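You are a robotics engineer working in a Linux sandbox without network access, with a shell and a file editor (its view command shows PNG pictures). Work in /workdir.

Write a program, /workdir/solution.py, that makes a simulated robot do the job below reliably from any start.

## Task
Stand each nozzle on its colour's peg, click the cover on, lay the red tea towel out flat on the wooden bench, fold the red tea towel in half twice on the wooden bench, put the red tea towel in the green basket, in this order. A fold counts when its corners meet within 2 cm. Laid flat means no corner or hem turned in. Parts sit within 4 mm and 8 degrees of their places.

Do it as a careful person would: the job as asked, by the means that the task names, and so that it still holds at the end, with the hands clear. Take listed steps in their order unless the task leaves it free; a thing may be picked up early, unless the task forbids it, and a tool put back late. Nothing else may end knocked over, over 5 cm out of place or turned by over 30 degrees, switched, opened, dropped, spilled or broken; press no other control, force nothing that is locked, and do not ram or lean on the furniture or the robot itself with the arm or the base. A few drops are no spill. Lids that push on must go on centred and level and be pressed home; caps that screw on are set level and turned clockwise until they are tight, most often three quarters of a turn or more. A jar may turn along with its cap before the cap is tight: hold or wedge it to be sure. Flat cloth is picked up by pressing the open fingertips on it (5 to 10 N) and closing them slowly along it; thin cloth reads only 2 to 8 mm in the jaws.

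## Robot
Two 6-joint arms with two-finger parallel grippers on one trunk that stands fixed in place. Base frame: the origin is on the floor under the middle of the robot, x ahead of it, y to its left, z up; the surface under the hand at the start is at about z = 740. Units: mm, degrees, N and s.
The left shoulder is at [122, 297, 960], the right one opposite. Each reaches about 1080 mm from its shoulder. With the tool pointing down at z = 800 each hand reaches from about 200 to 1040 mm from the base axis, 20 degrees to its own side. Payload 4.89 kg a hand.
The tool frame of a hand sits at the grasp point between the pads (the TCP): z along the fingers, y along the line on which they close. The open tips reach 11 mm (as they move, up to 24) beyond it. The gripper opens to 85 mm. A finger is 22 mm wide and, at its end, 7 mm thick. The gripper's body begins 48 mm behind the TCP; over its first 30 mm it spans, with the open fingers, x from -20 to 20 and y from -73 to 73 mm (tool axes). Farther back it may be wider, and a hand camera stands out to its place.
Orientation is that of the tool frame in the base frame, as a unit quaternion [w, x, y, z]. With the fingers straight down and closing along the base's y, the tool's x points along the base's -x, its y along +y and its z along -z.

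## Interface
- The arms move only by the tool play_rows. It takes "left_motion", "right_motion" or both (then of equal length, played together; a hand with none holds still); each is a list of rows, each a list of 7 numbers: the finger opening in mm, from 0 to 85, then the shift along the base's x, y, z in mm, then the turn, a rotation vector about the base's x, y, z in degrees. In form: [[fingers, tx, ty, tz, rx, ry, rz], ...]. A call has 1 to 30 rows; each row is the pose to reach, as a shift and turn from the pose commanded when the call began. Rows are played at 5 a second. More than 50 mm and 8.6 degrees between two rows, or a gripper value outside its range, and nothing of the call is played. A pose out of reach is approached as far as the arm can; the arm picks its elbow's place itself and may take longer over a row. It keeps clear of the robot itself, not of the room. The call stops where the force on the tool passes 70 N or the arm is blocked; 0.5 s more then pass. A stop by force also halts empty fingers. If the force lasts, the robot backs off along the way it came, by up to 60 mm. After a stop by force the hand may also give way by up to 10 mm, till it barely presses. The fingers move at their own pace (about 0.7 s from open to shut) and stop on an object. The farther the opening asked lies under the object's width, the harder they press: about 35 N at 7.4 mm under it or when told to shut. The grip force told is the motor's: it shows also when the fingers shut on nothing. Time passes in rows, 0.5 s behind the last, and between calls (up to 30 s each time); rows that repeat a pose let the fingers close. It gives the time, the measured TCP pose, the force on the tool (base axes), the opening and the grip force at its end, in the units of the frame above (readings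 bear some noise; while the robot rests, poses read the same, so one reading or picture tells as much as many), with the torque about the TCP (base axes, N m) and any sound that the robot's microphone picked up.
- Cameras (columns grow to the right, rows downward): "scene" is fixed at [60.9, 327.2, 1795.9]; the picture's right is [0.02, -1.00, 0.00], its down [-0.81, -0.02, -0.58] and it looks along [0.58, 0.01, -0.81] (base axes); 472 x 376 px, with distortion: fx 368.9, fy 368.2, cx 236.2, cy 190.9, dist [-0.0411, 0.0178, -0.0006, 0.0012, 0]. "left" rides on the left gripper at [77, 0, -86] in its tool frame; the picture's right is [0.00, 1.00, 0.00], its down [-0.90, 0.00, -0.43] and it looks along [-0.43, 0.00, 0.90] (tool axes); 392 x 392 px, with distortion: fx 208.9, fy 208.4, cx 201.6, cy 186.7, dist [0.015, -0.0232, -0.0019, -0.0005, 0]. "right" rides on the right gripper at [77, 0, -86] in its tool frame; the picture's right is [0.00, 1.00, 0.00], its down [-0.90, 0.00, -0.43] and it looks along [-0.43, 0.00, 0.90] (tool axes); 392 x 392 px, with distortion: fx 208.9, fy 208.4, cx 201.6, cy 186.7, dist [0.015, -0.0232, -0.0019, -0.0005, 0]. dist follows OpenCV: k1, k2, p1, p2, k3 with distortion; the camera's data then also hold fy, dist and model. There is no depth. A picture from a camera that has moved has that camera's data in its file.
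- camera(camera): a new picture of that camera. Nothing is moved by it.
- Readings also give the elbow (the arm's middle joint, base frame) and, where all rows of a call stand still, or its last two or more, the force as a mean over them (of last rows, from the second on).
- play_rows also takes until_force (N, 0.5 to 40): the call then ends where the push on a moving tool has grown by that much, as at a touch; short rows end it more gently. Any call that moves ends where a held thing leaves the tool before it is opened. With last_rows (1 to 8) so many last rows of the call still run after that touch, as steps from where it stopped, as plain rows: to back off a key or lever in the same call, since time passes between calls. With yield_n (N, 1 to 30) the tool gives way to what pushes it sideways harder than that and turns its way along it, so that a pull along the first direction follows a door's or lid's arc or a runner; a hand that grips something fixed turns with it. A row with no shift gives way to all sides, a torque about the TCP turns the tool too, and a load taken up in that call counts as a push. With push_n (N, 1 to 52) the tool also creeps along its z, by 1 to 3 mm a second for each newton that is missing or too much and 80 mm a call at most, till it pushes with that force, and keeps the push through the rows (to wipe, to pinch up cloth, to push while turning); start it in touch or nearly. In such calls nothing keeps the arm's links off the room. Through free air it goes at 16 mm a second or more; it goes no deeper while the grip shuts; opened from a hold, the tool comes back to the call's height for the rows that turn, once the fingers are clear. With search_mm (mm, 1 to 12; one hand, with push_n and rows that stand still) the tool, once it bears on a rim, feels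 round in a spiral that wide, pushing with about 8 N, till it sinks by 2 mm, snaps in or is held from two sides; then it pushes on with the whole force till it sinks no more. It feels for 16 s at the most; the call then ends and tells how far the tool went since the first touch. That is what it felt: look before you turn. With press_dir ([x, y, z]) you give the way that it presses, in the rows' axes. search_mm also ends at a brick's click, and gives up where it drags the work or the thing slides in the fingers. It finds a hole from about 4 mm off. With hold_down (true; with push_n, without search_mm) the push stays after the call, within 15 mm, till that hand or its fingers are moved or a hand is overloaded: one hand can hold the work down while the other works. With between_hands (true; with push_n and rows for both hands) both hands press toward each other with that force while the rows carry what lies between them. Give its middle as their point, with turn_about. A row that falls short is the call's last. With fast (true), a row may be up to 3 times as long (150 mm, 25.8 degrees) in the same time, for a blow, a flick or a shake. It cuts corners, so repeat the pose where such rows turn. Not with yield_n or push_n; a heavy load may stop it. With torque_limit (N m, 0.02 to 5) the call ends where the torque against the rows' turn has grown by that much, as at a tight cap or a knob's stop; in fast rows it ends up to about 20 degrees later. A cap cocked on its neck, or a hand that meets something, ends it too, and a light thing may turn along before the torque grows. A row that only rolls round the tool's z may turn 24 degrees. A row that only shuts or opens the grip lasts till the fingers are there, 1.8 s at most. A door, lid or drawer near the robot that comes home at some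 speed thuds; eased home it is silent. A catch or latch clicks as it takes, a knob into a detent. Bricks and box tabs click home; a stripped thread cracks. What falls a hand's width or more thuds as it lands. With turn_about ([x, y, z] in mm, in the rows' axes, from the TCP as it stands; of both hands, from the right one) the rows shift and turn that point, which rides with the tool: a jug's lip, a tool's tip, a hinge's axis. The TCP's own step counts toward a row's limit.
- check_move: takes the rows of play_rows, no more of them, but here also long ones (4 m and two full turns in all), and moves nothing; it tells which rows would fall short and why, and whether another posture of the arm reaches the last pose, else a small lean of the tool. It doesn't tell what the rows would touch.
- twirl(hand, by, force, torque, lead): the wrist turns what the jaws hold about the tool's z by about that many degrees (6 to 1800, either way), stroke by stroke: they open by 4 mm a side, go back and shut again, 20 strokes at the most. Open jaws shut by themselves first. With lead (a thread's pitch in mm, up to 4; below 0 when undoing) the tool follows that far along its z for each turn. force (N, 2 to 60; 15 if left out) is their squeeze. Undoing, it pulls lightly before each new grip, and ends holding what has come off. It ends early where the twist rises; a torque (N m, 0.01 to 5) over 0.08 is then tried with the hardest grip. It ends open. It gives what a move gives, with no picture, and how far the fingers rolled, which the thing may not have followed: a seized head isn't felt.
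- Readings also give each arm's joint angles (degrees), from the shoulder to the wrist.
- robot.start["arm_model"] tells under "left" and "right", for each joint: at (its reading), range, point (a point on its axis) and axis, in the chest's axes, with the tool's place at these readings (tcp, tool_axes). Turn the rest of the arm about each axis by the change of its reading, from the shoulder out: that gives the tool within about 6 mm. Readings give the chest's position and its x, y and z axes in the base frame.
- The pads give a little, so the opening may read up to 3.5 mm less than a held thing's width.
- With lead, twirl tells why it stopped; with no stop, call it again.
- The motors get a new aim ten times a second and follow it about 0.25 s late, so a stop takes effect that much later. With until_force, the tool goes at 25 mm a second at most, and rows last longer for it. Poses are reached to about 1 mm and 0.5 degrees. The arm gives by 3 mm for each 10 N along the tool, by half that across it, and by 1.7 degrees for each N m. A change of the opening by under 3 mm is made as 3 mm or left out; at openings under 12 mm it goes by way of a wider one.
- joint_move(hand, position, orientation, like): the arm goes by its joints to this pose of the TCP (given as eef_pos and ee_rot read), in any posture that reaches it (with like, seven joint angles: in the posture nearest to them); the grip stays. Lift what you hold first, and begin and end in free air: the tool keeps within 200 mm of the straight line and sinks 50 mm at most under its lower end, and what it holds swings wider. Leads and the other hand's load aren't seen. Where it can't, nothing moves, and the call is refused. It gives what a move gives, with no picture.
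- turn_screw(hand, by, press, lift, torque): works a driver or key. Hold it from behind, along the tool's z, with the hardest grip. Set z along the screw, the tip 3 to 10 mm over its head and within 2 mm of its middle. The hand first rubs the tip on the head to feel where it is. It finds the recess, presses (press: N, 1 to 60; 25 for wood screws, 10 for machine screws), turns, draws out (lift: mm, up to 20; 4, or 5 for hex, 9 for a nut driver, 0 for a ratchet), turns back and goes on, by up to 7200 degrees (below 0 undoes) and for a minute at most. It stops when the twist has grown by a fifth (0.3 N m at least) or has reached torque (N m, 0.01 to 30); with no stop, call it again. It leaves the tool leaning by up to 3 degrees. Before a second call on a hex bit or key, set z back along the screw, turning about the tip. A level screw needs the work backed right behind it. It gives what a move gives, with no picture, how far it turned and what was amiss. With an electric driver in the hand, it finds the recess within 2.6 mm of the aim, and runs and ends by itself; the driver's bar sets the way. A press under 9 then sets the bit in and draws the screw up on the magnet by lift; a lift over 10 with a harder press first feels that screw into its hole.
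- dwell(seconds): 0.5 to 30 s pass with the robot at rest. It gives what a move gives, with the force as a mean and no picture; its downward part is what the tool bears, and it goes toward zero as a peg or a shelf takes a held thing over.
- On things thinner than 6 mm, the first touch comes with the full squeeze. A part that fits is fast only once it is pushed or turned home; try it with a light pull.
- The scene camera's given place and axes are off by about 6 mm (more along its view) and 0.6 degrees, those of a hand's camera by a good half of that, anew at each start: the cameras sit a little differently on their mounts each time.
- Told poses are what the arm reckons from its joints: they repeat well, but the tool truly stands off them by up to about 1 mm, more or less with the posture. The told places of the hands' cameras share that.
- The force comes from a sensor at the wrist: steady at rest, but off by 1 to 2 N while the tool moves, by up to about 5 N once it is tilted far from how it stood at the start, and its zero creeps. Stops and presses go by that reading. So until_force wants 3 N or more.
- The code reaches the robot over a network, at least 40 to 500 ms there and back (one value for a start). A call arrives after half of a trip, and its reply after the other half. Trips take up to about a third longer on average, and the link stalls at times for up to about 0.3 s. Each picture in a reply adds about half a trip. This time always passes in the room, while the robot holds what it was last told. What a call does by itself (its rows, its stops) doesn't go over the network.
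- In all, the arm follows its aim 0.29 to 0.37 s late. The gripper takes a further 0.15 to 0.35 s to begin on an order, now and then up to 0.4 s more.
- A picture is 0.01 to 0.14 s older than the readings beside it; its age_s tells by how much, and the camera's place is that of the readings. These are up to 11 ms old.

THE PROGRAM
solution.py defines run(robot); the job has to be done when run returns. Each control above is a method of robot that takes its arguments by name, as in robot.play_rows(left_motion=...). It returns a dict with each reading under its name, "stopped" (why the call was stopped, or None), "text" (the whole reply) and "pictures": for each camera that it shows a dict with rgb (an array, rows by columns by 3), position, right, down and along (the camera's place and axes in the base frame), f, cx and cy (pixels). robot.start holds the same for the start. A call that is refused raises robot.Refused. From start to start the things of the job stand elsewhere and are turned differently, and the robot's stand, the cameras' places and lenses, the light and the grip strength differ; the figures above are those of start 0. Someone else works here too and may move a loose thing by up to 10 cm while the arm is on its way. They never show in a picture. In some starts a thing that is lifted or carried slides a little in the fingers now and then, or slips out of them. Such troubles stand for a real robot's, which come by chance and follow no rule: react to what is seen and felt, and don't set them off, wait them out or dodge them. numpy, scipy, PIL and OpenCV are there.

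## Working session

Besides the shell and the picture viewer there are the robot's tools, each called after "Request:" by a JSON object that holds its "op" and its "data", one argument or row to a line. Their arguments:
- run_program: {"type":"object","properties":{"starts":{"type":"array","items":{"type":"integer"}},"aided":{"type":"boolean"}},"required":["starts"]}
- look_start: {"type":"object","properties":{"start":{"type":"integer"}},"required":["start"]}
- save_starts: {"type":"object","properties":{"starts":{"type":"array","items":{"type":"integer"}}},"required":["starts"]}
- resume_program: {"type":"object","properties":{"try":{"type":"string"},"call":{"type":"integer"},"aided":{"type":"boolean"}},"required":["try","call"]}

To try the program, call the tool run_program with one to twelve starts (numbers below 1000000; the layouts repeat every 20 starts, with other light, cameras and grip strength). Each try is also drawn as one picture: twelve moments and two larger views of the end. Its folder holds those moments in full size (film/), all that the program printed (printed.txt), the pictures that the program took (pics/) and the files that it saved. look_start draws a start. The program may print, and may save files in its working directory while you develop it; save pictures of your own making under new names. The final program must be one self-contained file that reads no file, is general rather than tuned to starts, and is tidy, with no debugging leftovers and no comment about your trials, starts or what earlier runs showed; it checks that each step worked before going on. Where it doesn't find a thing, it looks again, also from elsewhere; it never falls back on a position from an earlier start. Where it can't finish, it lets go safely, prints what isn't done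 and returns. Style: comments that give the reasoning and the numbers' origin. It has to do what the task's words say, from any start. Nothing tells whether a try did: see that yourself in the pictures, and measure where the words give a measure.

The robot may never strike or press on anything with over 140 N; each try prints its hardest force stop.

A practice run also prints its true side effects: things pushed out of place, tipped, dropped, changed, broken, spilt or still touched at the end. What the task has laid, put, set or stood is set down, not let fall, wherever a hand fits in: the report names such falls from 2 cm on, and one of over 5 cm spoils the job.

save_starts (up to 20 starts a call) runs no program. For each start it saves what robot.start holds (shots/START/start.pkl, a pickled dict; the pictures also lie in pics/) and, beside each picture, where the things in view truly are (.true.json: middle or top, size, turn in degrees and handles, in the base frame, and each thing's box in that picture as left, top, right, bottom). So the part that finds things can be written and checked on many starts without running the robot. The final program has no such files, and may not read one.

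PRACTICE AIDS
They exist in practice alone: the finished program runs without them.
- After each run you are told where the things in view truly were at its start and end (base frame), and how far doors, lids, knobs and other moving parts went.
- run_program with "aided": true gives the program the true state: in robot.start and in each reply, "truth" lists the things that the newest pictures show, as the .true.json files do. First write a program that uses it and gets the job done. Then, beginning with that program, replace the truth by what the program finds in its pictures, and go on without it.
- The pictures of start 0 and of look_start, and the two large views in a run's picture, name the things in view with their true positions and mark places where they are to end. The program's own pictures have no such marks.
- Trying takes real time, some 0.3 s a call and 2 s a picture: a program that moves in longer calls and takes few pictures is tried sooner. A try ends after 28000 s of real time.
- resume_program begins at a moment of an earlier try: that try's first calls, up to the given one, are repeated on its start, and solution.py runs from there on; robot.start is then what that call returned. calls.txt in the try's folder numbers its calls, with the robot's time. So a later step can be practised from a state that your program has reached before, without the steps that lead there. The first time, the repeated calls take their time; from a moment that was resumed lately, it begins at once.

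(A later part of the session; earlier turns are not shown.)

```bash
cd /workdir && cat src/p0_head.py src/p4_fold.py
```

```text
"""Stand six nozzles on their pegs, click the cover on, spread a tea towel, fold it twice, put it in its basket.

Units are mm, degrees and N in the robot's base frame.  The left hand does all the work, as the right one does not
reach the free part of the bench.  Every place comes from the left hand's camera; the constants below are sizes of
the robot and of the parts.
"""
import itertools

import cv2
import numpy as np
from scipy import ndimage
from scipy.optimize import least_squares
from scipy.spatial.transform import Rotation

BENCH = 740.0            # height of the work top, from the robot's description
SHOULDER = 960.0         # height of the shoulders
CAMERA_AHEAD = 77.0      # the hand camera stands this far out along the tool's x
UP = np.array([0.0, 0.0, 1.0])


class Failed(Exception):
    """A step of the job could not be done."""


# ---------------------------------------------------------------------------------------------------- geometry

def unit(vector):
    vector = np.asarray(vector, float)
    return vector / max(np.linalg.norm(vector), 1e-9)


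def distance(p, q):
    return np.linalg.norm(np.asarray(p, float) - q, axis=-1)


def heading(vector):
    return float(np.degrees(np.arctan2(vector[1], vector[0])))


def direction(degrees):
    return np.stack([np.cos(np.radians(degrees)), np.sin(np.radians(degrees))], axis=-1)


def left_of(vector):
    return np.array([-vector[1], vector[0]])


def wrap(degrees, period=360.0):
    return (degrees + period / 2) % period - period / 2


def at(xy, z):
    """Points of the plane lifted to the height z."""
    xy = np.asarray(xy, float)
    return np.concatenate([xy, np.full(xy.shape[:-1] + (1,), float(z))], axis=-1)


def circle(xy, z, radius, count=36):
    return at(np.asarray(xy) + radius * direction(np.arange(count) * 360 / count), z)


def turned(axis, degrees):
    return Rotation.from_rotvec(unit(axis) * degrees, degrees=True).as_matrix()


def downward(yaw, lean=0.0):
    """Fingers down, closing across the heading `yaw`, with the camera behind; `lean` tips them along it."""
    return turned(UP, yaw) @ turned([0, 1, 0], -lean) @ np.diag([-1.0, 1.0, -1.0])


def sideways(yaw, pitch, skew=0.0, roll=0.0):
    """A hand whose jaws lie in the plane of a cloth that runs away along `yaw` and `pitch` degrees downward.

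    `skew` turns the fingers to the left within that plane.  The camera is on the right, or with a roll of -180
    on the left.
    """
    across = at(direction(yaw + 90), 0)
    return turned(across, pitch) @ turned(UP, skew) @ turned(across, -90) @ downward(yaw + 90) @ turned(UP, roll)


def tip_reach(gap):
    """How far the fingertips lie beyond the TCP: they swing on 57 mm links, from 11 mm open to 24 mm shut."""
    return np.sqrt(57.0 ** 2 - (gap / 2 - 6) ** 2) - 33.0


# --------------------------------------------------------------------------------------------------------- arm

class Arm:
    """One arm, moved by absolute poses."""

    def __init__(self, robot, hand):
        self.robot, self.hand = robot, hand
        self.axis = np.array(robot.start["arm_model"][hand]["point"][0][:2])
        self.mount = np.zeros(6)      # shift and turn of the camera off its told place, in its own axes
        self.asked_gap = 85.0
        self._read(robot.start)

    def _read(self, reply):
        self.reply = reply
        self.position = np.array(reply[self.hand + "_eef_pos"], float)
        w, x, y, z = reply[self.hand + "_ee_rot"]
        self.axes = Rotation.from_quat([x, y, z, w]).as_matrix()
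        self.force = np.array(reply[self.hand + "_force"], float)
        self.gap = reply[self.hand + "_finger_gap"]
        # Rows count from the commanded pose, which under load lies beyond the measured one by the arm's give:
        # 0.3 mm/N along the tool and half that across.  Readings under 2.5 N may be the sensor's drift.
        self.commanded = self.position.copy()
        if np.linalg.norm(self.force) > 2.5:
            self.commanded -= self.axes @ (self.axes.T @ self.force * [0.15, 0.15, 0.3])

    def _motion(self, poses):
        return {self.hand + "_motion": [[float(gap), *map(float, position - self.commanded),
                                         *map(float, Rotation.from_matrix(axes @ self.axes.T).as_rotvec(degrees=True))]
                                        for gap, position, axes in poses]}

    def can_go(self, *waypoints):
        """Whether the robot finds these poses within its reach and clear of its own body."""
        reply = self.robot.check_move(**self._motion([(self.asked_gap, *pose) for pose in waypoints]))
        return "fall short" not in reply["text"]

    def play(self, poses, **options):
        """Play (gap, position, axes) rows.  Returns why the call was stopped, or None."""
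        for first in range(0, len(poses), 30):
            part = poses[first:first + 30]
            self._read(self.robot.play_rows(**self._motion(part), **options))
            self.asked_gap = part[-1][0]
            if self.reply["stopped"]:
                return self.reply["stopped"]
            # A row that is out of reach ends a call without a word.
            if not options and distance(self.position, part[-1][1]) > 20:
                return "a place was out of reach"
        return None

    def move(self, *waypoints, gap=None, step=45.0, rest=1, **options):
        """Go through (position, axes) waypoints on straight lines; axes of None keep the orientation."""
        gap = self.asked_gap if gap is None else gap
        position, axes, poses = self.commanded, self.axes, []
        for goal, goal_axes in waypoints:
            goal, goal_axes = np.asarray(goal, float), axes if goal_axes is None else goal_axes
            turn = Rotation.from_matrix(goal_axes @ axes.T).as_rotvec(degrees=True)
            # A row may take 50 mm and 8.6 degrees.
            count = max(1, int(np.ceil(max(distance(goal, position) / step, np.linalg.norm(turn) / 7.5))))
            poses += [(gap, position + (goal - position) * share,
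                       Rotation.from_rotvec(turn * share, degrees=True).as_matrix() @ axes)
                      for share in np.arange(1, count + 1) / count]
            position, axes = goal, goal_axes
        return self.play(poses + [(gap, position, axes)] * rest, **options)

    def go(self, *waypoints, **options):
        """Move through free air.  Returns False if what the hand held has slipped out, which ends the move."""
        stopped = self.move(*waypoints, **options)
        if stopped and "left the tool" not in stopped:
            raise Failed(f"the arm was stopped on its way ({stopped})")
        return not stopped

    def travel(self, goal, axes, height, gap=None):
        """Rise to `height`, cross over and come down on the goal."""
        start, goal = self.commanded, np.asarray(goal, float)
        route = [(at(start[:2], height), None)] if start[2] < height - 3 else []
        # The wrist cannot turn through the heading that points back at the arm's base, so a long turn is split.
        before = wrap(heading(self.axes[:, 1]) - 90 - self.outward(start))
        after = wrap(heading(axes[:, 1]) - 90 - self.outward(goal))
        over = at(goal[:2], max(height, goal[2]))
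        if abs(after - before) > 140:
            middle = (at(start[:2], max(height, start[2])) + over) / 2
            route.append((middle, downward(self.outward(middle) + (before + after) / 2)))
        route.append((over, axes))
        if goal[2] < height - 0.5:
            route.append((goal, axes))
        if not self.go(*route, gap=gap):
            self.go(*route[-2:], gap=gap)

    def grip(self, gap):
        """Set the fingers and return the opening they come to."""
        self.play([(gap, self.commanded, self.axes)] * 3)
        return self.gap

    def outward(self, xy):
        """Heading of the arm's plane when the hand is at xy; the wrist stands 133 mm to the side of that plane."""
        offset = np.asarray(xy)[:2] - self.axis
        return heading(offset) + np.degrees(np.arcsin(min(133 / np.linalg.norm(offset), 1)))

    def reaches(self, position, axes):
        """Whether the pose can be reached with the elbow still a little bent; the lengths are the arm model's."""
        wrist = position - 242 * axes[:, 2] - at(self.axis, SHOULDER)
        ahead = at(direction(self.outward(wrist[:2] + self.axis)), 0)
        forearm_end = wrist - 100 * unit(np.cross(axes[:, 2], np.cross(UP, ahead)))
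        return np.hypot(forearm_end @ ahead, forearm_end[2]) < 810

    def easy_yaw(self, xy, yaw):
        """Of the two headings that close the fingers on the same line, the one nearer the wrist's middle."""
        return self.outward(xy) + wrap(yaw - self.outward(xy), 180)

    def look(self):
        return View(self.robot.camera(camera=self.hand)["pictures"][self.hand], self.mount)

    def look_down_on(self, xy, z, yaw=None, gap=None, height=860.0):
        """Take a picture with the camera straight above xy and the TCP at the height z."""
        yaw = self.outward(xy) if yaw is None else yaw
        self.travel(at(xy + CAMERA_AHEAD * direction(yaw), z), downward(yaw), min(height, z), gap)
        return self.look()


# ------------------------------------------------------------------------------------------------------ camera

class View:
    """A picture of a hand camera, with the camera's place corrected by `mount`."""

    def __init__(self, picture, mount):
        self.picture, self.rgb = picture, picture["rgb"]
        told = np.array([picture["right"], picture["down"], picture["along"]], float)
        self.axes = Rotation.from_rotvec(mount[3:], degrees=True).as_matrix() @ told
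        self.position = np.array(picture["position"], float) + mount[:3] @ told
        self.lens = np.array([[picture["f"], 0, picture["cx"]], [0, picture["fy"], picture["cy"]], [0, 0, 1]])
        self.distortion = np.array(picture["dist"], float)

    def pixels(self, points):
        local = (np.asarray(points, float) - self.position) @ self.axes.T
        depth = np.maximum(local[..., 2], 1.0)
        x, y = local[..., 0] / depth, local[..., 1] / depth
        k1, k2, p1, p2, k3 = self.distortion
        r2 = np.minimum(x * x + y * y, 2.2)    # beyond the picture's corners the polynomial would fold back
        radial = 1 + r2 * (k1 + r2 * (k2 + r2 * k3))
        u = x * radial + 2 * p1 * x * y + p2 * (r2 + 2 * x * x)
        v = y * radial + 2 * p2 * x * y + p1 * (r2 + 2 * y * y)
        return np.stack([u, v], axis=-1) * self.lens.diagonal()[:2] + self.lens[:2, 2]

    def on_plane(self, pixel, z):
        x, y = cv2.undistortPoints(np.array([[pixel]], float), self.lens, self.distortion).ravel()
        ray = np.array([x, y, 1.0]) @ self.axes
        return (self.position + ray * (z - self.position[2]) / min(ray[2], -0.05))[:2]

    def sample(self, image, points):
        """Values of an image of this view at a grid of points in the room."""
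        where = self.pixels(points).astype(np.float32)
        return cv2.remap(image, where[..., 0], where[..., 1], cv2.INTER_LINEAR)

    def hsv(self):
        return cv2.cvtColor(cv2.GaussianBlur(self.rgb.astype(np.float32) / 255, (0, 0), 0.8), cv2.COLOR_RGB2HSV)


# ------------------------------------------------------------------------------------------------------ folding
#
# One hand cannot hold a whole hem straight, but it can hold half of one.  So the front hem is doubled first; hung from
# there the towel falls into its first fold, and the same hold then carries that end over for the second.

HOLD = 49.0       # a doubled hem is held this far from its corners: farther and they splay, nearer and the crease flops
STRIP, PACK = np.array([WIDTH / 2, LENGTH]), np.array([WIDTH / 2, LENGTH / 2])


def fold_path(start, goal, top, end):
    """Spots, heights and shares of the way for carrying an edge over: up a quarter ellipse and straight down.

    A rounder descent would peel up too much cloth, and the slack would spring forward when it is let go.
    """
    shares = np.linspace(0, 1, 13)[1:]
    ahead = np.where(shares < 0.5, (1 - np.cos(np.pi * shares)) / 2, shares)
    heights = np.where(shares < 0.5, top * np.sin(np.pi * shares), np.interp(shares, [0.5, 1], [top, end]))
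    return list(zip(start + np.outer(ahead, goal - start), heights, shares))


def hanging_tilt(size, hold=HOLD):
    """Cloth held off its middle hangs with its centre under the fingers, turned by this angle."""
    return heading([size[1] / 2 - OVERHANG, size[0] / 2 - hold])


def front_corners(towel):
    """The flat towel's front corners, told from its sides and rear hem, since they sag where they overhang."""
    sides = [towel.side(sign, 40, 160) for sign in (-1, 1)]
    fronts = towel.corners[:1:-1, 1] - (LENGTH + 1) * towel.lengthwise[1]
    return np.array([foot + inward * front / inward[1] for (foot, inward), front in zip(sides, fronts)])


def far_corner_out(bench, towel):
    """Slide the towel until its far front corner stands out over the edge.  Returns it as it then lies.

    The near corner stays near the edge, since turning the other one over will swing the hem outward there.
    """
    for _ in range(7):
        front, rear = front_corners(towel), towel.corners[2:]
        slant, lag = 10 - (front[0, 1] - front[1, 1]), front[1, 1] + 17
        trace("front", front.ravel())
        if abs(slant) > 5:
            shift = np.array([slant, max(6, 4 - lag)])
            bench.draw_side(rear, rear + shift + np.outer([-1, 1], [0, slant / 2]))
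        elif lag < -2.5:
            bench.draw_side(rear, rear + [0, 8 - lag])
        elif lag > 2.5:
            bench.draw_side(front, front - [0, lag + 2])
        else:
            break
        towel = bench.towel()
    return towel


def corner_seen(bench, view, sign, along):
    """The near (-1) or far (1) front corner, within 70 mm of `along`, in a view from the front.

    Seen 60 degrees from above, an overhanging hem seems to stand out as far as it would if it did not droop.
    """
    within = (abs(bench.zone.to_local(bench.zone.grid) - [along, -10]) < [70, 60]).all(axis=2)
    outline = Towel(Plan(view, bench.zone, within=within), least=0.003).outline
    outline = outline[outline[:, 1] < 14]
    if len(outline) < 30:
        raise Failed("the towel's hem was not found")
    tip = outline[np.argmax(outline @ [sign, -1.5])]
    offsets = (outline - tip) * [-sign, 1]
    side = outline[(abs(offsets[:, 0]) < 7) & (abs(offsets[:, 1] - 9) < 5), 0]
    hem = outline[(abs(offsets[:, 0] - 13) < 8) & (abs(offsets[:, 1]) < 8), 1]
    return np.array([np.median(side) if len(side) else tip[0], np.median(hem) if len(hem) else tip[1]])


def slacken(bench, towel, front):
    """Push the far rear corner into a pleat, or the far side would drag the whole towel along when it is turned.

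    Pushed along the diagonal, it comes within a side's length of both front corners.  Returns the far one of these,
    which is slid out over the edge again if the pleat has drawn it in.
    """
    arm, spot = bench.arm, towel.corners[2] - 22
    bench.slide(spot, spot - [105, 115], direction(90), gap=0)
    for count in range(3):
        view = arm.look_down_on(bench.zone.to_base(front - [40, 80]), BENCH + 75, bench.zone.along, 60, CLEAR + 60)
        far = corner_seen(bench, view, 1, front[0] - 20)
        trace("far", far, front)
        arm.go((arm.commanded + 90 * UP, None), rest=0)
        if far[1] < -11 or count == 2:
            break
        bench.slide([far[0] - 45, 45], [far[0] - 45, 26 - far[1]], direction(90), gap=50)
    # Droop makes the overhang seem up to 8 mm longer than it is, so a long one is weighed against the earlier look.
    return np.array([far[0], max(far[1] - 2, (far[1] + 2 * front[1]) / 3)])


def turn_corner_over(bench, towel):
    """Take the far front corner and turn it over, like a page, onto the near one.  Returns whether it lies there."""
    arm, tips, front = bench.arm, bench.tips, front_corners(towel)
    far = slacken(bench, towel, front[1])
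    skew = bench.easy_skew(front[0, 0], 8)
    # The fingers cover the very corner, for what stands out beside them would curl back.
    start = bench.take_hem(far[0] - 9, roll=-180)
    if start is None:
        return False
    rel(bench, 'far')
    # The top hem had better end behind the lower one than ahead of it, for the edge will sweep out only that slack.
    # Skew swings the corner inward round the fingertips.
    mirrored = (start - far) * [-1, 1] + [2.5, 3.5 - 0.3 * skew]
    # An arch nearly as high as half the hem peels the cloth up to the crease; a flatter pull would push the lower layer.
    # It leans inward, or the rear of the crease would come taut and draw the hem out over the edge.
    arch = [tips(spot + [0, 15 * np.sin(np.pi * share)], height, np.interp(share, [0.7, 1], [LEVEL, 45]), skew * share,
                 roll=-180 * (1 - share)) for spot, height, share in fold_path(start, front[0] + mirrored + [3, 2], 132, 35)]
    held = arm.go(*arch, step=25, rest=2)
    # The near corner still gives way, so the hand looks, follows and looks again.  The last step takes a third as much.
    before = corner_seen(bench, arm.look(), -1, front[0, 0] - 15)
    trace("hover", before, before - front[0] - 8)
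    held &= arm.go(tips(before + mirrored - [3, 0], 33, 45, skew), step=10, rest=2)
    corner = corner_seen(bench, arm.look(), -1, before[0] - 20)
    goal = corner + mirrored + [(corner[0] - before[0]) / 3, 0]
    held &= arm.go(tips(goal, 15, 20, skew), step=10)
    trace("turned", skew, mirrored, corner, held, arm.gap)
    snap('turned'); spread_now(bench.zone, 'held')
    # The fingers leave in line with the taut long side; straight back, they would drag the top layer round with them.
    arm.grip(14)
    arm.go(tips(goal - [15, 16], 16, 20, skew - 4), step=8, rest=0)
    bench.let_go(14)
    return held


def doubled_hem(bench, overhang):
    """Slide the half-turned towel until its hem stands out by `overhang`.  Returns the hold and its direction.

    The front corners droop, so they are told from the near side and the rear hem, which still lie flat.
    """
    for count in range(5):
        towel = bench.towel()
        foot, inward = towel.side(-1, 90, 370)
        sideward = -left_of(inward)
        across, reach = (towel.outline - foot) @ sideward, (towel.outline - foot) @ inward
        rear = foot + inward * (np.median(reach[(abs(across - 40) < 25) & (reach > 300)]) - 1.5)
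        hold = rear - LENGTH * inward + (across[reach < 40].min() + 1 + HOLD) * sideward
        # A slanting hem gets less: once its crease stands out by 40 mm, all of it hangs down.
        overhang = overhang or np.clip(38 - (WIDTH / 2 - HOLD) * inward[0], 17.5, 20.5)
        lag = hold[1] + overhang
        trace("cone", rear, inward * 57.3, hold, across[reach < 40].min())
        if count == 4 or -3.3 < lag < 2.2:
            break
        if lag > 0:
            spot = hold + 50 * inward + 10 * sideward
            bench.slide(spot, spot - (lag + 2) * inward, sideward, gap=50)
        else:
            spot = rear - 70 * inward + 60 * sideward
            bench.slide(spot, spot + (2 - lag) * inward, sideward, gap=50)
    # The side is bowed a little, so it leans 3 degrees when the hem is square.
    return hold, direction(heading(inward) + 3)


def corner_snapped_down(arm):
    """Whether red cloth shows 10 to 16 mm under the jaws, just beside them; farther down there is only the bench's front."""
    view, (under, ahead) = arm.look(), np.meshgrid(np.arange(10.0, 28), np.arange(10.0, 27))
    colours = view.sample(view.rgb, arm.position + np.stack([np.full_like(under, 24), under, ahead], axis=-1) @ arm.axes.T)
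    red = np.log((colours[..., 0] + 6.0) / (colours[..., 1] + 6.0))
    trace("snapped", float((red[under <= 16] > np.median(red[under > 20]) + 0.3).mean()))
    return (red[under <= 16] > np.median(red[under > 20]) + 0.3).mean() > 0.15


def hang_and_draw_in(bench, start, skew, askew, end):
    """Let the towel hang from the doubled hem, then draw it in over the edge, which sweeps both layers straight."""
    tips, lane, tilt = bench.tips, end[0], hanging_tilt(STRIP)
    # The hand stays flatter than the rising cloth, or the upper corner would be pulled back over the fingers.
    lift = [tips(start + [0, 8], 30, LEVEL, 0, skew), tips(start + [0, 33], 100, LEVEL, 0, askew)]
    lift += [tips((lane, inward), height, pitch, 0, askew)
             for inward, height, pitch in [(60, 280, 30), (40, LENGTH + 24, 55), (-50, LENGTH + 24, 90)]]
    draw = [tips((lane, inward), 40, 90, 0, askew) for inward in (-50, 20)]
    draw += [bench.steep((lane, inward), height, tilt) for inward, height in [(100, 30), (end[1] - 30, 30), (end[1], 12)]]
    held = bench.arm.go(*lift, step=25, rest=3)
    rel(bench, 'hang')
    held = held and bench.arm.go(*draw, step=20, rest=5)
    rel(bench, 'drawn')
    return held


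def carry_over(bench, start, depth):
    """Carry the strip's held end in an arch onto its free end, which the camera measures from the top."""
    arm, tilt = bench.arm, hanging_tilt(STRIP)
    goal = start - (LENGTH - 2 * depth) * direction(90 - tilt)
    rise = fold_path(start, goal, 165, 0)[:6]
    held = arm.go(*[bench.steep(spot, 12 + height, tilt) for spot, height, _ in rise], step=25, rest=2)
    strip = Towel(Plan(arm.look(), bench.zone))
    foot, inward = strip.side(-1, 45, 150)
    lying = strip.outline[strip.outline[:, 1] < 100]
    across, reach = (lying - foot) @ -left_of(inward), (lying - foot) @ inward
    width, end = np.median(across[across > 100]), np.median(reach[(abs(across - HOLD) < 25) & (reach < 80)])
    trace("free end", foot, inward * 57.3, width, end)
    # The top layers creep some 7 mm inward when they are let go, and 5 mm more when the towel is laid in the basket.
    goal = foot + inward * (end + depth - 12) - left_of(inward) * (width / 2 - 71 + HOLD)
    fall = fold_path(start, goal + 15 * inward, 177, 22)[6:] + [(goal, 17, 1)]
    held &= arm.go(*[bench.tips(spot, height, np.interp(share, [0.5, 0.95], [90, 25]), 90 - heading(inward))
                     for spot, height, share in fall], step=25, rest=2)
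    trace("goal", goal); rel(bench, 'down')
    bench.let_go(12)
    return held


def fold_by_hem(bench):
    """Take the doubled hem and make both folds with that hold.  Returns False if the fingers miss or lose it."""
    overhang = None
    for attempt in range(5):
        hold, inward = doubled_hem(bench, overhang)
        along, square = hold[0] - hold[1] * inward[0], 90 - heading(inward)
        skew = bench.easy_skew(along, square)
        start = bench.take_hem(along, skew, scoop=True)
        if start is None:
            # The upper layer did not reach into the jaws.
            overhang = 5 - hold[1]
        elif attempt < 3 and corner_snapped_down(bench.arm):
            # The hem drooped too much, and its lower corner would stay bent under.
            rel(bench, 'snapped')
            bench.let_go(40)
            overhang = -5 - hold[1]
        else:
            rel(bench, 'held')
            depth = start[1] - hold[1]
            trace("hem skew", skew, square, depth)
            end = np.array([bench.zone.tray + 125, LENGTH - depth + 5])
            return hang_and_draw_in(bench, start, skew, skew - square, end) and carry_over(bench, end, depth)
    return False


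def is_folded(pack):
    """A corner that misses the others by 20 mm makes the outline about 12 mm longer or 8 mm wider."""
    trace("pack", pack.length, pack.width); spread_now(pack.zone, 'folded')
    return abs(pack.length - 222) < 12 and abs(pack.width - 149) < 8


def fold_twice(bench, towel):
    """Fold the flat towel, starting afresh if the fingers miss or lose it.  Returns whether the folds look right."""
    for attempt in range(4):
        if attempt:
            towel = lay_flat(bench)
        if turn_corner_over(bench, far_corner_out(bench, bench.draw_in(towel, 0))) and fold_by_hem(bench):
            return is_folded(bench.towel())
    raise Failed("the towel could not be folded")
```

Request:
{"op": "run_program", "data": {
  "starts": [100,112,113,114,115,118,119,121,130,136,137,151],
  "aided": false
}}

```text
start 100: the program ran to its end; ended at 640 s after 283 calls; force stops 0; side effects: none; picture: runs/153_start100/film.png
truly, at the start (base frame, mm): red piping nozzle middle [477.0, 197.0, 766.0], turned -135.0 degrees; orange piping nozzle middle [368.0, 222.0, 766.0], turned -135.0 degrees; yellow piping nozzle middle [544.0, 130.0, 766.0], turned -135.0 degrees; green piping nozzle middle [410.0, 264.0, 766.0], turned -135.0 degrees; blue piping nozzle middle [502.0, 88.0, 766.0], turned -135.0 degrees; purple piping nozzle middle [435.0, 155.0, 766.0], turned -135.0 degrees; case cover middle [504.0, 334.0, 784.0], turned -135.0 degrees; red tea towel middle [741.0, 460.0, 759.0], its own corners [[838.0, 461.0, 741.0], [822.0, 387.0, 741.0], [622.0, 502.0, 741.0], [749.0, 606.0, 741.0]], 26% lying open; wooden bench top [890.0, 327.0, 740.0], turned -135.0 degrees; towel basket top [979.0, 673.0, 744.0], turned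 -162.0 degrees; nozzle leaflet middle [830.0, -63.0, 873.0], turned -139.0 degrees; nozzle case middle [614.0, 224.0, 765.0], turned -135.0 degrees; nozzle tray middle [511.0, 231.0, 746.0], turned -135.0 degrees
truly, at the end (base frame, mm): red piping nozzle middle [585.0, 197.0, 782.0], turned 113.0 degrees; orange piping nozzle middle [624.0, 187.0, 782.0], turned -144.0 degrees; yellow piping nozzle middle [650.0, 215.0, 782.0], turned -92.0 degrees; green piping nozzle middle [641.0, 251.0, 782.0], turned 148.0 degrees; blue piping nozzle middle [604.0, 262.0, 782.0], turned -98.0 degrees; purple piping nozzle middle [576.0, 235.0, 782.0], turned -37.0 degrees; case cover middle [613.0, 224.0, 793.0], turned -103.0 degrees; red tea towel middle [978.0, 699.0, 751.0], its own corners [[878.0, 768.0, 745.0], [874.0, 760.0, 745.0], [875.0, 769.0, 748.0], [881.0, 766.0, 755.0]], 25% lying open; wooden bench top [890.0, 327.0, 740.0], turned -135.0 degrees; towel basket top [993.0, 685.0, 744.0], turned -162.0 degrees; green basket middle [993.0, 685.0, 760.0], turned -162.0 degrees; door lever middle [1007.0, 1165.0, 1021.0], turned to -0.0 degrees (shut 0.0, open 40.0)
truly, parts that move: door lever turns from 0 (shut) to 40 (open) degrees: -0 at the start, -0 to -0 on the way, -0 at the end
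Done.

start 112: the program ran to its end; ended at 628 s after 298 calls; force stops 0; side effects: none; picture: runs/153_start112/film.png
truly, at the start (base frame, mm): red piping nozzle middle [477.0, 197.0, 766.0], turned -135.0 degrees; orange piping nozzle middle [368.0, 222.0, 766.0], turned -135.0 degrees; yellow piping nozzle middle [544.0, 130.0, 766.0], turned -135.0 degrees; green piping nozzle middle [410.0, 264.0, 766.0], turned -135.0 degrees; blue piping nozzle middle [502.0, 88.0, 766.0], turned -135.0 degrees; purple piping nozzle middle [435.0, 155.0, 766.0], turned -135.0 degrees; case cover middle [504.0, 334.0, 784.0], turned -135.0 degrees; red tea towel middle [741.0, 460.0, 759.0], its own corners [[838.0, 461.0, 741.0], [822.0, 387.0, 741.0], [622.0, 502.0, 741.0], [749.0, 606.0, 741.0]], 26% lying open; wooden bench top [890.0, 327.0, 740.0], turned -135.0 degrees; towel basket top [997.0, 671.0, 744.0], turned -123.0 degrees; nozzle leaflet middle [838.0, -126.0, 873.0], turned -134.0 degrees; nozzle tray middle [511.0, 231.0, 746.0], turned -135.0 degrees; nozzle case middle [614.0, 224.0, 765.0], turned -135.0 degrees
truly, at the end (base frame, mm): red piping nozzle middle [590.0, 192.0, 782.0], turned 115.0 degrees; orange piping nozzle middle [628.0, 182.0, 782.0], turned -143.0 degrees; yellow piping nozzle middle [655.0, 210.0, 782.0], turned -113.0 degrees; green piping nozzle middle [644.0, 248.0, 782.0], turned 151.0 degrees; blue piping nozzle middle [606.0, 257.0, 782.0], turned -96.0 degrees; purple piping nozzle middle [579.0, 229.0, 782.0], turned -36.0 degrees; case cover middle [617.0, 220.0, 793.0], turned -103.0 degrees; red tea towel middle [982.0, 671.0, 749.0], its own corners [[857.0, 658.0, 745.0], [858.0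, 653.0, 746.0], [857.0, 658.0, 749.0], [863.0, 658.0, 758.0]], 26% lying open; wooden bench top [890.0, 327.0, 740.0], turned -135.0 degrees; towel basket top [997.0, 671.0, 744.0], turned -123.0 degrees; green basket middle [997.0, 671.0, 760.0], turned -123.0 degrees
Done.

start 113: the program ran to its end; ended at 611 s after 286 calls; force stops 0; side effects: none; picture: runs/153_start113/film.png
truly, at the start (base frame, mm): red piping nozzle middle [513.0, 303.0, 766.0], turned -135.0 degrees; orange piping nozzle middle [403.0, 328.0, 766.0], turned -135.0 degrees; yellow piping nozzle middle [580.0, 236.0, 766.0], turned -135.0 degrees; green piping nozzle middle [445.0, 371.0, 766.0], turned -135.0 degrees; blue piping nozzle middle [537.0, 194.0, 766.0], turned -135.0 degrees; purple piping nozzle middle [470.0, 261.0, 766.0], turned -135.0 degrees; case cover middle [540.0, 441.0, 784.0], turned -135.0 degrees; red tea towel middle [777.0, 566.0, 759.0], its own corners [[874.0, 567.0, 741.0], [857.0, 493.0, 741.0], [657.0, 608.0, 741.0], [785.0, 712.0, 741.0]], 26% lying open; wooden bench top [925.0, 433.0, 740.0], turned -135.0 degrees; towel basket top [1006.0, 792.0, 744.0], turned -139.0 degrees; nozzle tray middle [547.0, 337.0, 746.0], turned -135.0 degrees; nozzle leaflet middle [853.0, 34.0, 873.0], turned -138.0 degrees; nozzle case middle [650.0, 330.0, 765.0], turned -135.0 degrees
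truly, at the end (base frame, mm): red piping nozzle middle [625.0, 301.0, 782.0], turned 113.0 degrees; orange piping nozzle middle [664.0, 293.0, 782.0], turned -142.0 degrees; yellow piping nozzle middle [690.0, 322.0, 782.0], turned -93.0 degrees; green piping nozzle middle [679.0, 357.0, 782.0], turned 159.0 degrees; blue piping nozzle middle [641.0, 367.0, 782.0], turned -107.0 degrees; purple piping nozzle middle [614.0, 339.0, 782.0], turned -54.0 degrees; case cover middle [652.0, 330.0, 793.0], turned -105.0 degrees; red tea towel middle [967.0, 782.0, 750.0], its own corners [[848.0, 806.0, 745.0], [845.0, 797.0, 745.0], [842.0, 804.0, 753.0], [849.0, 804.0, 758.0]], 26% lying open; wooden bench top [925.0, 433.0, 740.0], turned -135.0 degrees; towel basket top [985.0, 771.0, 744.0], turned -139.0 degrees; green basket middle [985.0, 771.0, 760.0], turned -139.0 degrees
Done.

start 114: the program ran to its end; ended at 660 s after 303 calls; force stops 0; side effects: none; picture: runs/153_start114/film.png
truly, at the start (base frame, mm): red piping nozzle middle [477.0, 197.0, 766.0], turned -135.0 degrees; orange piping nozzle middle [368.0, 222.0, 766.0], turned -135.0 degrees; yellow piping nozzle middle [544.0, 130.0, 766.0], turned -135.0 degrees; green piping nozzle middle [410.0, 264.0, 766.0], turned -135.0 degrees; blue piping nozzle middle [502.0, 88.0, 766.0], turned -135.0 degrees; purple piping nozzle middle [435.0, 155.0, 766.0], turned -135.0 degrees; case cover middle [504.0, 334.0, 784.0], turned -135.0 degrees; red tea towel middle [741.0, 460.0, 759.0], its own corners [[838.0, 461.0, 741.0], [822.0, 387.0, 741.0], [622.0, 502.0, 741.0], [749.0, 606.0, 741.0]], 26% lying open; wooden bench top [890.0, 327.0, 740.0], turned -135.0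 degrees; towel basket top [963.0, 647.0, 744.0], turned -159.0 degrees; nozzle leaflet middle [855.0, -52.0, 873.0], turned -141.0 degrees; nozzle case middle [614.0, 224.0, 765.0], turned -135.0 degrees; nozzle tray middle [511.0, 231.0, 746.0], turned -135.0 degrees
truly, at the end (base frame, mm): red piping nozzle middle [589.0, 195.0, 782.0], turned -159.0 degrees; orange piping nozzle middle [627.0, 186.0, 782.0], turned -135.0 degrees; yellow piping nozzle middle [654.0, 213.0, 782.0], turned -91.0 degrees; green piping nozzle middle [644.0, 250.0, 782.0], turned 149.0 degrees; blue piping nozzle middle [607.0, 261.0, 782.0], turned -98.0 degrees; purple piping nozzle middle [578.0, 233.0, 782.0], turned -39.0 degrees; case cover middle [616.0, 223.0, 793.0], turned -103.0 degrees; red tea towel middle [953.0, 668.0, 750.0], its own corners [[841.0, 718.0, 747.0], [842.0, 713.0, 748.0], [840.0, 720.0, 751.0], [845.0, 720.0, 756.0]], 25% lying open; wooden bench top [890.0, 327.0, 740.0], turned -135.0 degrees; towel basket top [967.0, 651.0, 744.0], turned -159.0 degrees; green basket middle [967.0, 651.0, 760.0], turned -159.0 degrees
Done.

start 115: the program ran to its end; ended at 583 s after 268 calls; force stops 0; side effects: none; picture: runs/153_start115/film.png
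truly, at the start (base frame, mm): red piping nozzle middle [477.0, 197.0, 766.0], turned -135.0 degrees; orange piping nozzle middle [368.0, 222.0, 766.0], turned -135.0 degrees; yellow piping nozzle middle [544.0, 130.0, 766.0], turned -135.0 degrees; green piping nozzle middle [410.0, 264.0, 766.0], turned -135.0 degrees; blue piping nozzle middle [502.0, 88.0, 766.0], turned -135.0 degrees; purple piping nozzle middle [435.0, 155.0, 766.0], turned -135.0 degrees; case cover middle [504.0, 334.0, 784.0], turned -135.0 degrees; red tea towel middle [741.0, 460.0, 759.0], its own corners [[838.0, 461.0, 741.0], [822.0, 387.0, 741.0], [622.0, 502.0, 741.0], [749.0, 606.0, 741.0]], 26% lying open; wooden bench top [890.0, 327.0, 740.0], turned -135.0 degrees; towel basket top [959.0, 657.0, 744.0], turned -140.0 degrees; nozzle leaflet middle [835.0, -117.0, 873.0], turned -133.0 degrees; nozzle case middle [614.0, 224.0, 765.0], turned -135.0 degrees; nozzle tray middle [511.0, 231.0, 746.0], turned -135.0 degrees
truly, at the end (base frame, mm): red piping nozzle middle [588.0, 198.0, 782.0], turned 107.0 degrees; orange piping nozzle middle [627.0, 187.0, 782.0], turned -140.0 degrees; yellow piping nozzle middle [654.0, 215.0, 782.0], turned -93.0 degrees; green piping nozzle middle [643.0, 253.0, 782.0], turned 156.0 degrees; blue piping nozzle middle [607.0, 262.0, 782.0], turned -97.0 degrees; purple piping nozzle middle [579.0, 235.0, 782.0], turned -41.0 degrees; case cover middle [616.0, 225.0, 793.0], turned -103.0 degrees; red tea towel middle [948.0, 664.0, 750.0], its own corners [[829.0, 687.0, 745.0], [829.0, 684.0, 746.0], [823.0, 686.0, 748.0], [826.0, 686.0, 757.0]], 25% lying open; wooden bench top [890.0, 327.0, 740.0], turned -135.0 degrees; towel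 basket top [963.0, 660.0, 744.0], turned -140.0 degrees; green basket middle [963.0, 660.0, 760.0], turned -140.0 degrees
Done.

start 118: the program ran to its end; ended at 577 s after 280 calls; force stops 0; side effects: none; picture: runs/153_start118/film.png
truly, at the start (base frame, mm): red piping nozzle middle [477.0, 197.0, 766.0], turned -135.0 degrees; orange piping nozzle middle [368.0, 222.0, 766.0], turned -135.0 degrees; yellow piping nozzle middle [544.0, 130.0, 766.0], turned -135.0 degrees; green piping nozzle middle [410.0, 264.0, 766.0], turned -135.0 degrees; blue piping nozzle middle [502.0, 88.0, 766.0], turned -135.0 degrees; purple piping nozzle middle [435.0, 155.0, 766.0], turned -135.0 degrees; case cover middle [504.0, 334.0, 784.0], turned -135.0 degrees; red tea towel middle [741.0, 460.0, 759.0], its own corners [[838.0, 461.0, 741.0], [822.0, 387.0, 741.0], [622.0, 502.0, 741.0], [749.0, 606.0, 741.0]], 26% lying open; wooden bench top [890.0, 327.0, 740.0], turned -135.0 degrees; nozzle case middle [614.0, 224.0, 765.0], turned -135.0 degrees; nozzle tray middle [511.0, 231.0, 746.0], turned -135.0 degrees; nozzle leaflet middle [891.0, -49.0, 873.0], turned -139.0 degrees
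truly, at the end (base frame, mm): red piping nozzle middle [590.0, 200.0, 782.0], turned 108.0 degrees; orange piping nozzle middle [628.0, 189.0, 782.0], turned -98.0 degrees; yellow piping nozzle middle [654.0, 216.0, 782.0], turned -91.0 degrees; green piping nozzle middle [645.0, 253.0, 782.0], turned 150.0 degrees; blue piping nozzle middle [608.0, 265.0, 782.0], turned -97.0 degrees; purple piping nozzle middle [580.0, 237.0, 782.0], turned -41.0 degrees; case cover middle [617.0, 226.0, 793.0], turned -103.0 degrees; red tea towel middle [970.0, 697.0, 754.0], its own corners [[865.0, 756.0, 745.0], [865.0, 753.0, 746.0], [864.0, 756.0, 748.0], [867.0, 751.0, 756.0]], 24% lying open; wooden bench top [890.0, 327.0, 740.0], turned -135.0 degrees; towel basket top [983.0, 684.0, 744.0], turned -159.0 degrees; green basket middle [983.0, 684.0, 760.0], turned -159.0 degrees; door lever middle [1007.0, 1165.0, 1021.0], turned to -0.0 degrees (shut 0.0, open 40.0)
truly, parts that move: door lever turns from 0 (shut) to 40 (open) degrees: -0 at the start, -0 to -0 on the way, -0 at the end
Done.

start 119: the program ran to its end; ended at 597 s after 281 calls; force stops 0; side effects: none; picture: runs/153_start119/film.png
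truly, at the start (base frame, mm): red piping nozzle middle [548.0, 127.0, 766.0], turned -135.0 degrees; orange piping nozzle middle [438.0, 151.0, 766.0], turned -135.0 degrees; yellow piping nozzle middle [615.0, 59.0, 766.0], turned -135.0 degrees; green piping nozzle middle [481.0, 194.0, 766.0], turned -135.0 degrees; blue piping nozzle middle [573.0, 17.0, 766.0], turned -135.0 degrees; purple piping nozzle middle [506.0, 84.0, 766.0], turned -135.0 degrees; case cover middle [575.0, 264.0, 784.0], turned -135.0 degrees; red tea towel middle [812.0, 389.0, 759.0], its own corners [[909.0, 390.0, 741.0], [893.0, 317.0, 741.0], [693.0, 431.0, 741.0], [820.0, 535.0, 741.0]], 26% lying open; wooden bench top [960.0, 256.0, 740.0], turned -135.0 degrees; towel basket top [970.0, 573.0, 744.0], turned -129.0 degrees; nozzle tray middle [582.0, 161.0, 746.0], turned -135.0 degrees; nozzle case middle [685.0, 153.0, 765.0], turned -135.0 degrees; nozzle leaflet middle [905.0, -156.0, 873.0], turned -140.0 degrees
truly, at the end (base frame, mm): red piping nozzle middle [659.0, 125.0, 782.0], turned -69.0 degrees; orange piping nozzle middle [698.0, 113.0, 782.0], turned -139.0 degrees; yellow piping nozzle middle [725.0, 141.0, 782.0], turned -95.0 degrees; green piping nozzle middle [715.0, 177.0, 782.0], turned 157.0 degrees; blue piping nozzle middle [679.0, 188.0, 782.0], turned -98.0 degrees; purple piping nozzle middle [650.0, 162.0, 782.0], turned -39.0 degrees; case cover middle [687.0, 151.0, 793.0], turned -99.0 degrees; red tea towel middle [963.0, 581.0, 748.0], its own corners [[834.0, 585.0, 745.0], [837.0, 582.0, 746.0], [837.0, 583.0, 749.0], [845.0, 579.0, 761.0]], 26% lying open; wooden bench top [960.0, 256.0, 740.0], turned -135.0 degrees; towel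 basket top [975.0, 576.0, 744.0], turned -130.0 degrees; green basket middle [975.0, 576.0, 760.0], turned -130.0 degrees
Done.

start 121: the program ran to its end; ended at 519 s after 278 calls; force stops 0; side effects: none; picture: runs/153_start121/film.png
truly, at the start (base frame, mm): red piping nozzle middle [548.0, 127.0, 766.0], turned -135.0 degrees; orange piping nozzle middle [438.0, 151.0, 766.0], turned -135.0 degrees; yellow piping nozzle middle [615.0, 59.0, 766.0], turned -135.0 degrees; green piping nozzle middle [481.0, 194.0, 766.0], turned -135.0 degrees; blue piping nozzle middle [573.0, 17.0, 766.0], turned -135.0 degrees; purple piping nozzle middle [506.0, 84.0, 766.0], turned -135.0 degrees; case cover middle [575.0, 264.0, 784.0], turned -135.0 degrees; red tea towel middle [812.0, 389.0, 759.0], its own corners [[909.0, 390.0, 741.0], [893.0, 317.0, 741.0], [693.0, 431.0, 741.0], [820.0, 535.0, 741.0]], 26% lying open; wooden bench top [960.0, 256.0, 740.0], turned -135.0 degrees; towel basket top [1059.0, 611.0, 744.0], turned -147.0 degrees; nozzle tray middle [582.0, 161.0, 746.0], turned -135.0 degrees; nozzle leaflet middle [932.0, -121.0, 873.0], turned -129.0 degrees; nozzle case middle [685.0, 153.0, 765.0], turned -135.0 degrees
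truly, at the end (base frame, mm): red piping nozzle middle [659.0, 126.0, 782.0], turned -69.0 degrees; orange piping nozzle middle [698.0, 116.0, 782.0], turned -142.0 degrees; yellow piping nozzle middle [724.0, 144.0, 782.0], turned -93.0 degrees; green piping nozzle middle [715.0, 180.0, 782.0], turned 151.0 degrees; blue piping nozzle middle [677.0, 190.0, 782.0], turned -97.0 degrees; purple piping nozzle middle [649.0, 163.0, 782.0], turned -37.0 degrees; case cover middle [687.0, 153.0, 793.0], turned -100.0 degrees; red tea towel middle [1024.0, 595.0, 752.0], its own corners [[909.0, 637.0, 745.0], [908.0, 630.0, 746.0], [906.0, 639.0, 748.0], [910.0, 633.0, 757.0]], 24% lying open; wooden bench top [960.0, 256.0, 740.0], turned -135.0 degrees; towel basket top [1038.0, 590.0, 744.0], turned -147.0 degrees; green basket middle [1038.0, 590.0, 760.0], turned -147.0 degrees
Done.

start 130: the program ran to its end; ended at 493 s after 262 calls; force stops 0; side effects: none; picture: runs/153_start130/film.png
truly, at the start (base frame, mm): red piping nozzle middle [477.0, 197.0, 766.0], turned -135.0 degrees; orange piping nozzle middle [368.0, 222.0, 766.0], turned -135.0 degrees; yellow piping nozzle middle [544.0, 130.0, 766.0], turned -135.0 degrees; green piping nozzle middle [410.0, 264.0, 766.0], turned -135.0 degrees; blue piping nozzle middle [502.0, 88.0, 766.0], turned -135.0 degrees; purple piping nozzle middle [435.0, 155.0, 766.0], turned -135.0 degrees; case cover middle [504.0, 334.0, 784.0], turned -135.0 degrees; red tea towel middle [741.0, 460.0, 759.0], its own corners [[838.0, 461.0, 741.0], [822.0, 387.0, 741.0], [622.0, 502.0, 741.0], [749.0, 606.0, 741.0]], 26% lying open; wooden bench top [890.0, 327.0, 740.0], turned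 -135.0 degrees; nozzle leaflet middle [800.0, -91.0, 873.0], turned -127.0 degrees; nozzle case middle [614.0, 224.0, 765.0], turned -135.0 degrees; nozzle tray middle [511.0, 231.0, 746.0], turned -135.0 degrees
truly, at the end (base frame, mm): red piping nozzle middle [595.0, 195.0, 782.0], turned 108.0 degrees; orange piping nozzle middle [632.0, 185.0, 782.0], turned -142.0 degrees; yellow piping nozzle middle [659.0, 212.0, 782.0], turned -92.0 degrees; green piping nozzle middle [649.0, 250.0, 782.0], turned 149.0 degrees; blue piping nozzle middle [612.0, 260.0, 782.0], turned -97.0 degrees; purple piping nozzle middle [584.0, 232.0, 782.0], turned -37.0 degrees; case cover middle [621.0, 223.0, 793.0], turned -103.0 degrees; red tea towel middle [994.0, 699.0, 750.0], its own corners [[877.0, 743.0, 745.0], [875.0, 740.0, 746.0], [877.0, 745.0, 749.0], [883.0, 743.0, 758.0]], 26% lying open; wooden bench top [890.0, 327.0, 740.0], turned -135.0 degrees; towel basket top [1006.0, 687.0, 744.0], turned -152.0 degrees; green basket middle [1006.0, 687.0, 760.0], turned -152.0 degrees
truly, parts that move: door lever turns from 0 (shut) to 40 (open) degrees: -0 at the start, -0 to -0 on the way, -0 at the end
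Done.

start 136: the program ran to its end; ended at 517 s after 246 calls; force stops 0; side effects: none; picture: runs/153_start136/film.png
truly, at the start (base frame, mm): red piping nozzle middle [548.0, 268.0, 766.0], turned -135.0 degrees; orange piping nozzle middle [438.0, 293.0, 766.0], turned -135.0 degrees; yellow piping nozzle middle [615.0, 201.0, 766.0], turned -135.0 degrees; green piping nozzle middle [481.0, 335.0, 766.0], turned -135.0 degrees; blue piping nozzle middle [573.0, 158.0, 766.0], turned -135.0 degrees; purple piping nozzle middle [506.0, 226.0, 766.0], turned -135.0 degrees; case cover middle [575.0, 405.0, 784.0], turned -135.0 degrees; red tea towel middle [812.0, 530.0, 759.0], its own corners [[909.0, 532.0, 741.0], [893.0, 458.0, 741.0], [693.0, 573.0, 741.0], [820.0, 677.0, 741.0]], 26% lying open; wooden bench top [960.0, 397.0, 740.0], turned -135.0 degrees; towel basket top [1008.0, 721.0, 744.0], turned -119.0 degrees; nozzle tray middle [582.0, 302.0, 746.0], turned -135.0 degrees; nozzle case middle [685.0, 295.0, 765.0], turned -135.0 degrees
truly, at the end (base frame, mm): red piping nozzle middle [659.0, 270.0, 782.0], turned 112.0 degrees; orange piping nozzle middle [698.0, 259.0, 782.0], turned -138.0 degrees; yellow piping nozzle middle [725.0, 287.0, 782.0], turned -97.0 degrees; green piping nozzle middle [716.0, 323.0, 782.0], turned 149.0 degrees; blue piping nozzle middle [679.0, 335.0, 782.0], turned -106.0 degrees; purple piping nozzle middle [650.0, 308.0, 782.0], turned -52.0 degrees; case cover middle [687.0, 297.0, 793.0], turned -103.0 degrees; red tea towel middle [992.0, 724.0, 750.0], its own corners [[874.0, 695.0, 745.0], [876.0, 693.0, 746.0], [870.0, 696.0, 749.0], [878.0, 697.0, 759.0]],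 26% lying open; wooden bench top [960.0, 397.0, 740.0], turned -135.0 degrees; towel basket top [1013.0, 724.0, 744.0], turned -119.0 degrees; green basket middle [1013.0, 724.0, 760.0], turned -119.0 degrees
Done.

start 137: the program ran to its end; ended at 619 s after 278 calls; force stops 0; side effects: none; picture: runs/153_start137/film.png
truly, at the start (base frame, mm): red piping nozzle middle [477.0, 197.0, 766.0], turned -135.0 degrees; orange piping nozzle middle [368.0, 222.0, 766.0], turned -135.0 degrees; yellow piping nozzle middle [544.0, 130.0, 766.0], turned -135.0 degrees; green piping nozzle middle [410.0, 264.0, 766.0], turned -135.0 degrees; blue piping nozzle middle [502.0, 88.0, 766.0], turned -135.0 degrees; purple piping nozzle middle [435.0, 155.0, 766.0], turned -135.0 degrees; case cover middle [504.0, 334.0, 784.0], turned -135.0 degrees; red tea towel middle [741.0, 460.0, 759.0], its own corners [[838.0, 461.0, 741.0], [822.0, 387.0, 741.0], [622.0, 502.0, 741.0], [749.0, 606.0, 741.0]], 26% lying open; wooden bench top [890.0, 327.0, 740.0], turned -135.0 degrees; nozzle leaflet middle [824.0, -100.0, 873.0], turned -134.0 degrees; nozzle case middle [614.0, 224.0, 765.0], turned -135.0 degrees; nozzle tray middle [511.0, 231.0, 746.0], turned -135.0 degrees
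truly, at the end (base frame, mm): red piping nozzle middle [591.0, 194.0, 782.0], turned 114.0 degrees; orange piping nozzle middle [630.0, 184.0, 782.0], turned -108.0 degrees; yellow piping nozzle middle [656.0, 212.0, 782.0], turned -96.0 degrees; green piping nozzle middle [646.0, 249.0, 782.0], turned 166.0 degrees; blue piping nozzle middle [608.0, 259.0, 782.0], turned -97.0 degrees; purple piping nozzle middle [581.0, 232.0, 782.0], turned -43.0 degrees; case cover middle [618.0, 222.0, 793.0], turned -103.0 degrees; red tea towel middle [941.0, 706.0, 748.0], its own corners [[815.0, 717.0, 745.0], [813.0, 710.0, 745.0], [813.0, 712.0, 749.0], [823.0, 714.0, 757.0]], 26% lying open; wooden bench top [890.0, 327.0, 740.0], turned -135.0 degrees; towel basket top [955.0, 699.0, 744.0], turned -133.0 degrees; green basket middle [955.0, 699.0, 760.0], turned -133.0 degrees
Done.

start 151: the program ran to its end; ended at 685 s after 297 calls; force stops 0; side effects: none; picture: runs/153_start151/film.png
truly, at the start (base frame, mm): red piping nozzle middle [583.0, 233.0, 766.0], turned -135.0 degrees; orange piping nozzle middle [474.0, 257.0, 766.0], turned -135.0 degrees; yellow piping nozzle middle [651.0, 165.0, 766.0], turned -135.0 degrees; green piping nozzle middle [516.0, 300.0, 766.0], turned -135.0 degrees; blue piping nozzle middle [608.0, 123.0, 766.0], turned -135.0 degrees; purple piping nozzle middle [541.0, 190.0, 766.0], turned -135.0 degrees; case cover middle [610.0, 370.0, 784.0], turned -135.0 degrees; red tea towel middle [846.0, 495.0, 759.0], its own corners [[944.0, 497.0, 741.0], [928.0, 422.0, 741.0], [731.0, 543.0, 741.0], [847.0, 643.0, 741.0]], 26% lying open; wooden bench top [996.0, 362.0, 740.0], turned -135.0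 degrees; towel basket top [1039.0, 665.0, 744.0], turned -111.0 degrees; nozzle tray middle [617.0, 267.0, 746.0], turned -135.0 degrees; nozzle case middle [721.0, 260.0, 765.0], turned -135.0 degrees
truly, at the end (base frame, mm): red piping nozzle middle [700.0, 226.0, 782.0], turned 106.0 degrees; orange piping nozzle middle [737.0, 216.0, 782.0], turned -138.0 degrees; yellow piping nozzle middle [764.0, 243.0, 782.0], turned -93.0 degrees; green piping nozzle middle [755.0, 281.0, 782.0], turned 151.0 degrees; blue piping nozzle middle [717.0, 291.0, 782.0], turned -102.0 degrees; purple piping nozzle middle [690.0, 264.0, 782.0], turned -49.0 degrees; case cover middle [727.0, 254.0, 793.0], turned -102.0 degrees; red tea towel middle [1027.0, 654.0, 749.0], its own corners [[904.0, 628.0, 745.0], [904.0, 625.0, 746.0], [902.0, 629.0, 750.0], [911.0, 633.0, 759.0]], 26% lying open; wooden bench top [996.0, 362.0, 740.0], turned -135.0 degrees; towel basket top [1048.0, 664.0, 744.0], turned -113.0 degrees; green basket middle [1048.0, 664.0, 760.0], turned -113.0 degrees
Done.
```

```bash
cd /workdir && cp solution.py old/v152/solution.py && ls runs/153_start100 && cat runs/153_start*/printed.txt | sort | uniq -c && python3 - <<'E'
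import numpy as np, itertools
C={100:[[878,768,745],[874,760,745],[875,769,748],[881,766,755]],
112:[[857,658,745],[858,653,746],[857,658,749],[863,658,758]],
113:[[848,806,745],[845,797,745],[842,804,753],[849,804,758]],
114:[[841,718,747],[842,713,748],[840,720,751],[845,720,756]],
115:[[829,687,745],[829,684,746],[823,686,748],[826,686,757]],
118:[[865,756,745],[865,753,746],[864,756,748],[867,751,756]],
119:[[834,585,745],[837,582,746],[837,583,749],[845,579,761]],
121:[[909,637,745],[908,630,746],[906,639,748],[910,633,757]],
130:[[877,743,745],[875,740,746],[877,745,749],[883,743,758]],
136:[[874,695,745],[876,693,746],[870,696,749],[878,697,759]],
137:[[815,717,745],[813,710,745],[813,712,749],[823,714,757]],
151:[[904,628,745],[904,625,746],[902,629,750],[911,633,759]]}
for k,c in C.items():
    c=np.array(c,float); P=list(itertools.combinations(range(4),2))
    print(k,'3D %.1f  2D %.1f'%(max(np.linalg.norm(c[i]-c[j]) for i,j in P),max(np.linalg.norm((c[i]-c[j])[:2]) for i,j in P)),
      {p:round(float(np.linalg.norm(c[p[0]]-c[p[1]])),1) for p in P})
E
```

```text
calls.txt
film
film.png
pics
printed.txt
solution.py
     12 Done.
100 3D 13.6  2D 9.2 {(0, 1): 8.9, (0, 2): 4.4, (0, 3): 10.6, (1, 2): 9.5, (1, 3): 13.6, (2, 3): 9.7}
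112 3D 14.3  2D 7.1 {(0, 1): 5.2, (0, 2): 4.0, (0, 3): 14.3, (1, 2): 5.9, (1, 3): 13.9, (2, 3): 10.8}
113 3D 15.3  2D 9.5 {(0, 1): 9.5, (0, 2): 10.2, (0, 3): 13.2, (1, 2): 11.0, (1, 3): 15.3, (2, 3): 8.6}
114 3D 11.0  2D 7.6 {(0, 1): 5.2, (0, 2): 4.6, (0, 3): 10.0, (1, 2): 7.9, (1, 3): 11.0, (2, 3): 7.1}
115 3D 12.4  2D 6.3 {(0, 1): 3.2, (0, 2): 6.8, (0, 3): 12.4, (1, 2): 6.6, (1, 3): 11.6, (2, 3): 9.5}
118 3D 12.2  2D 5.8 {(0, 1): 3.2, (0, 2): 3.2, (0, 3): 12.2, (1, 2): 3.7, (1, 3): 10.4, (2, 3): 9.9}
119 3D 20.3  2D 12.5 {(0, 1): 4.4, (0, 2): 5.4, (0, 3): 20.3, (1, 2): 3.2, (1, 3): 17.3, (2, 3): 15.0}
121 3D 12.7  2D 9.2 {(0, 1): 7.1, (0, 2): 4.7, (0, 3): 12.7, (1, 2): 9.4, (1, 3): 11.6, (2, 3): 11.5}
130 3D 14.7  2D 8.5 {(0, 1): 3.7, (0, 2): 4.5, (0, 3): 14.3, (1, 2): 6.2, (1, 3): 14.7, (2, 3): 11.0}
136 3D 14.7  2D 8.1 {(0, 1): 3.0, (0, 2): 5.7, (0, 3): 14.7, (1, 2): 7.3, (1, 3): 13.7, (2, 3): 12.8}
137 3D 16.1  2D 10.8 {(0, 1): 7.3, (0, 2): 6.7, (0, 3): 14.7, (1, 2): 4.5, (1, 3): 16.1, (2, 3): 13.0}
151 3D 16.8  2D 10.6 {(0, 1): 3.2, (0, 2): 5.5, (0, 3): 16.4, (1, 2): 6.0, (1, 3): 16.8, (2, 3): 13.3}
```

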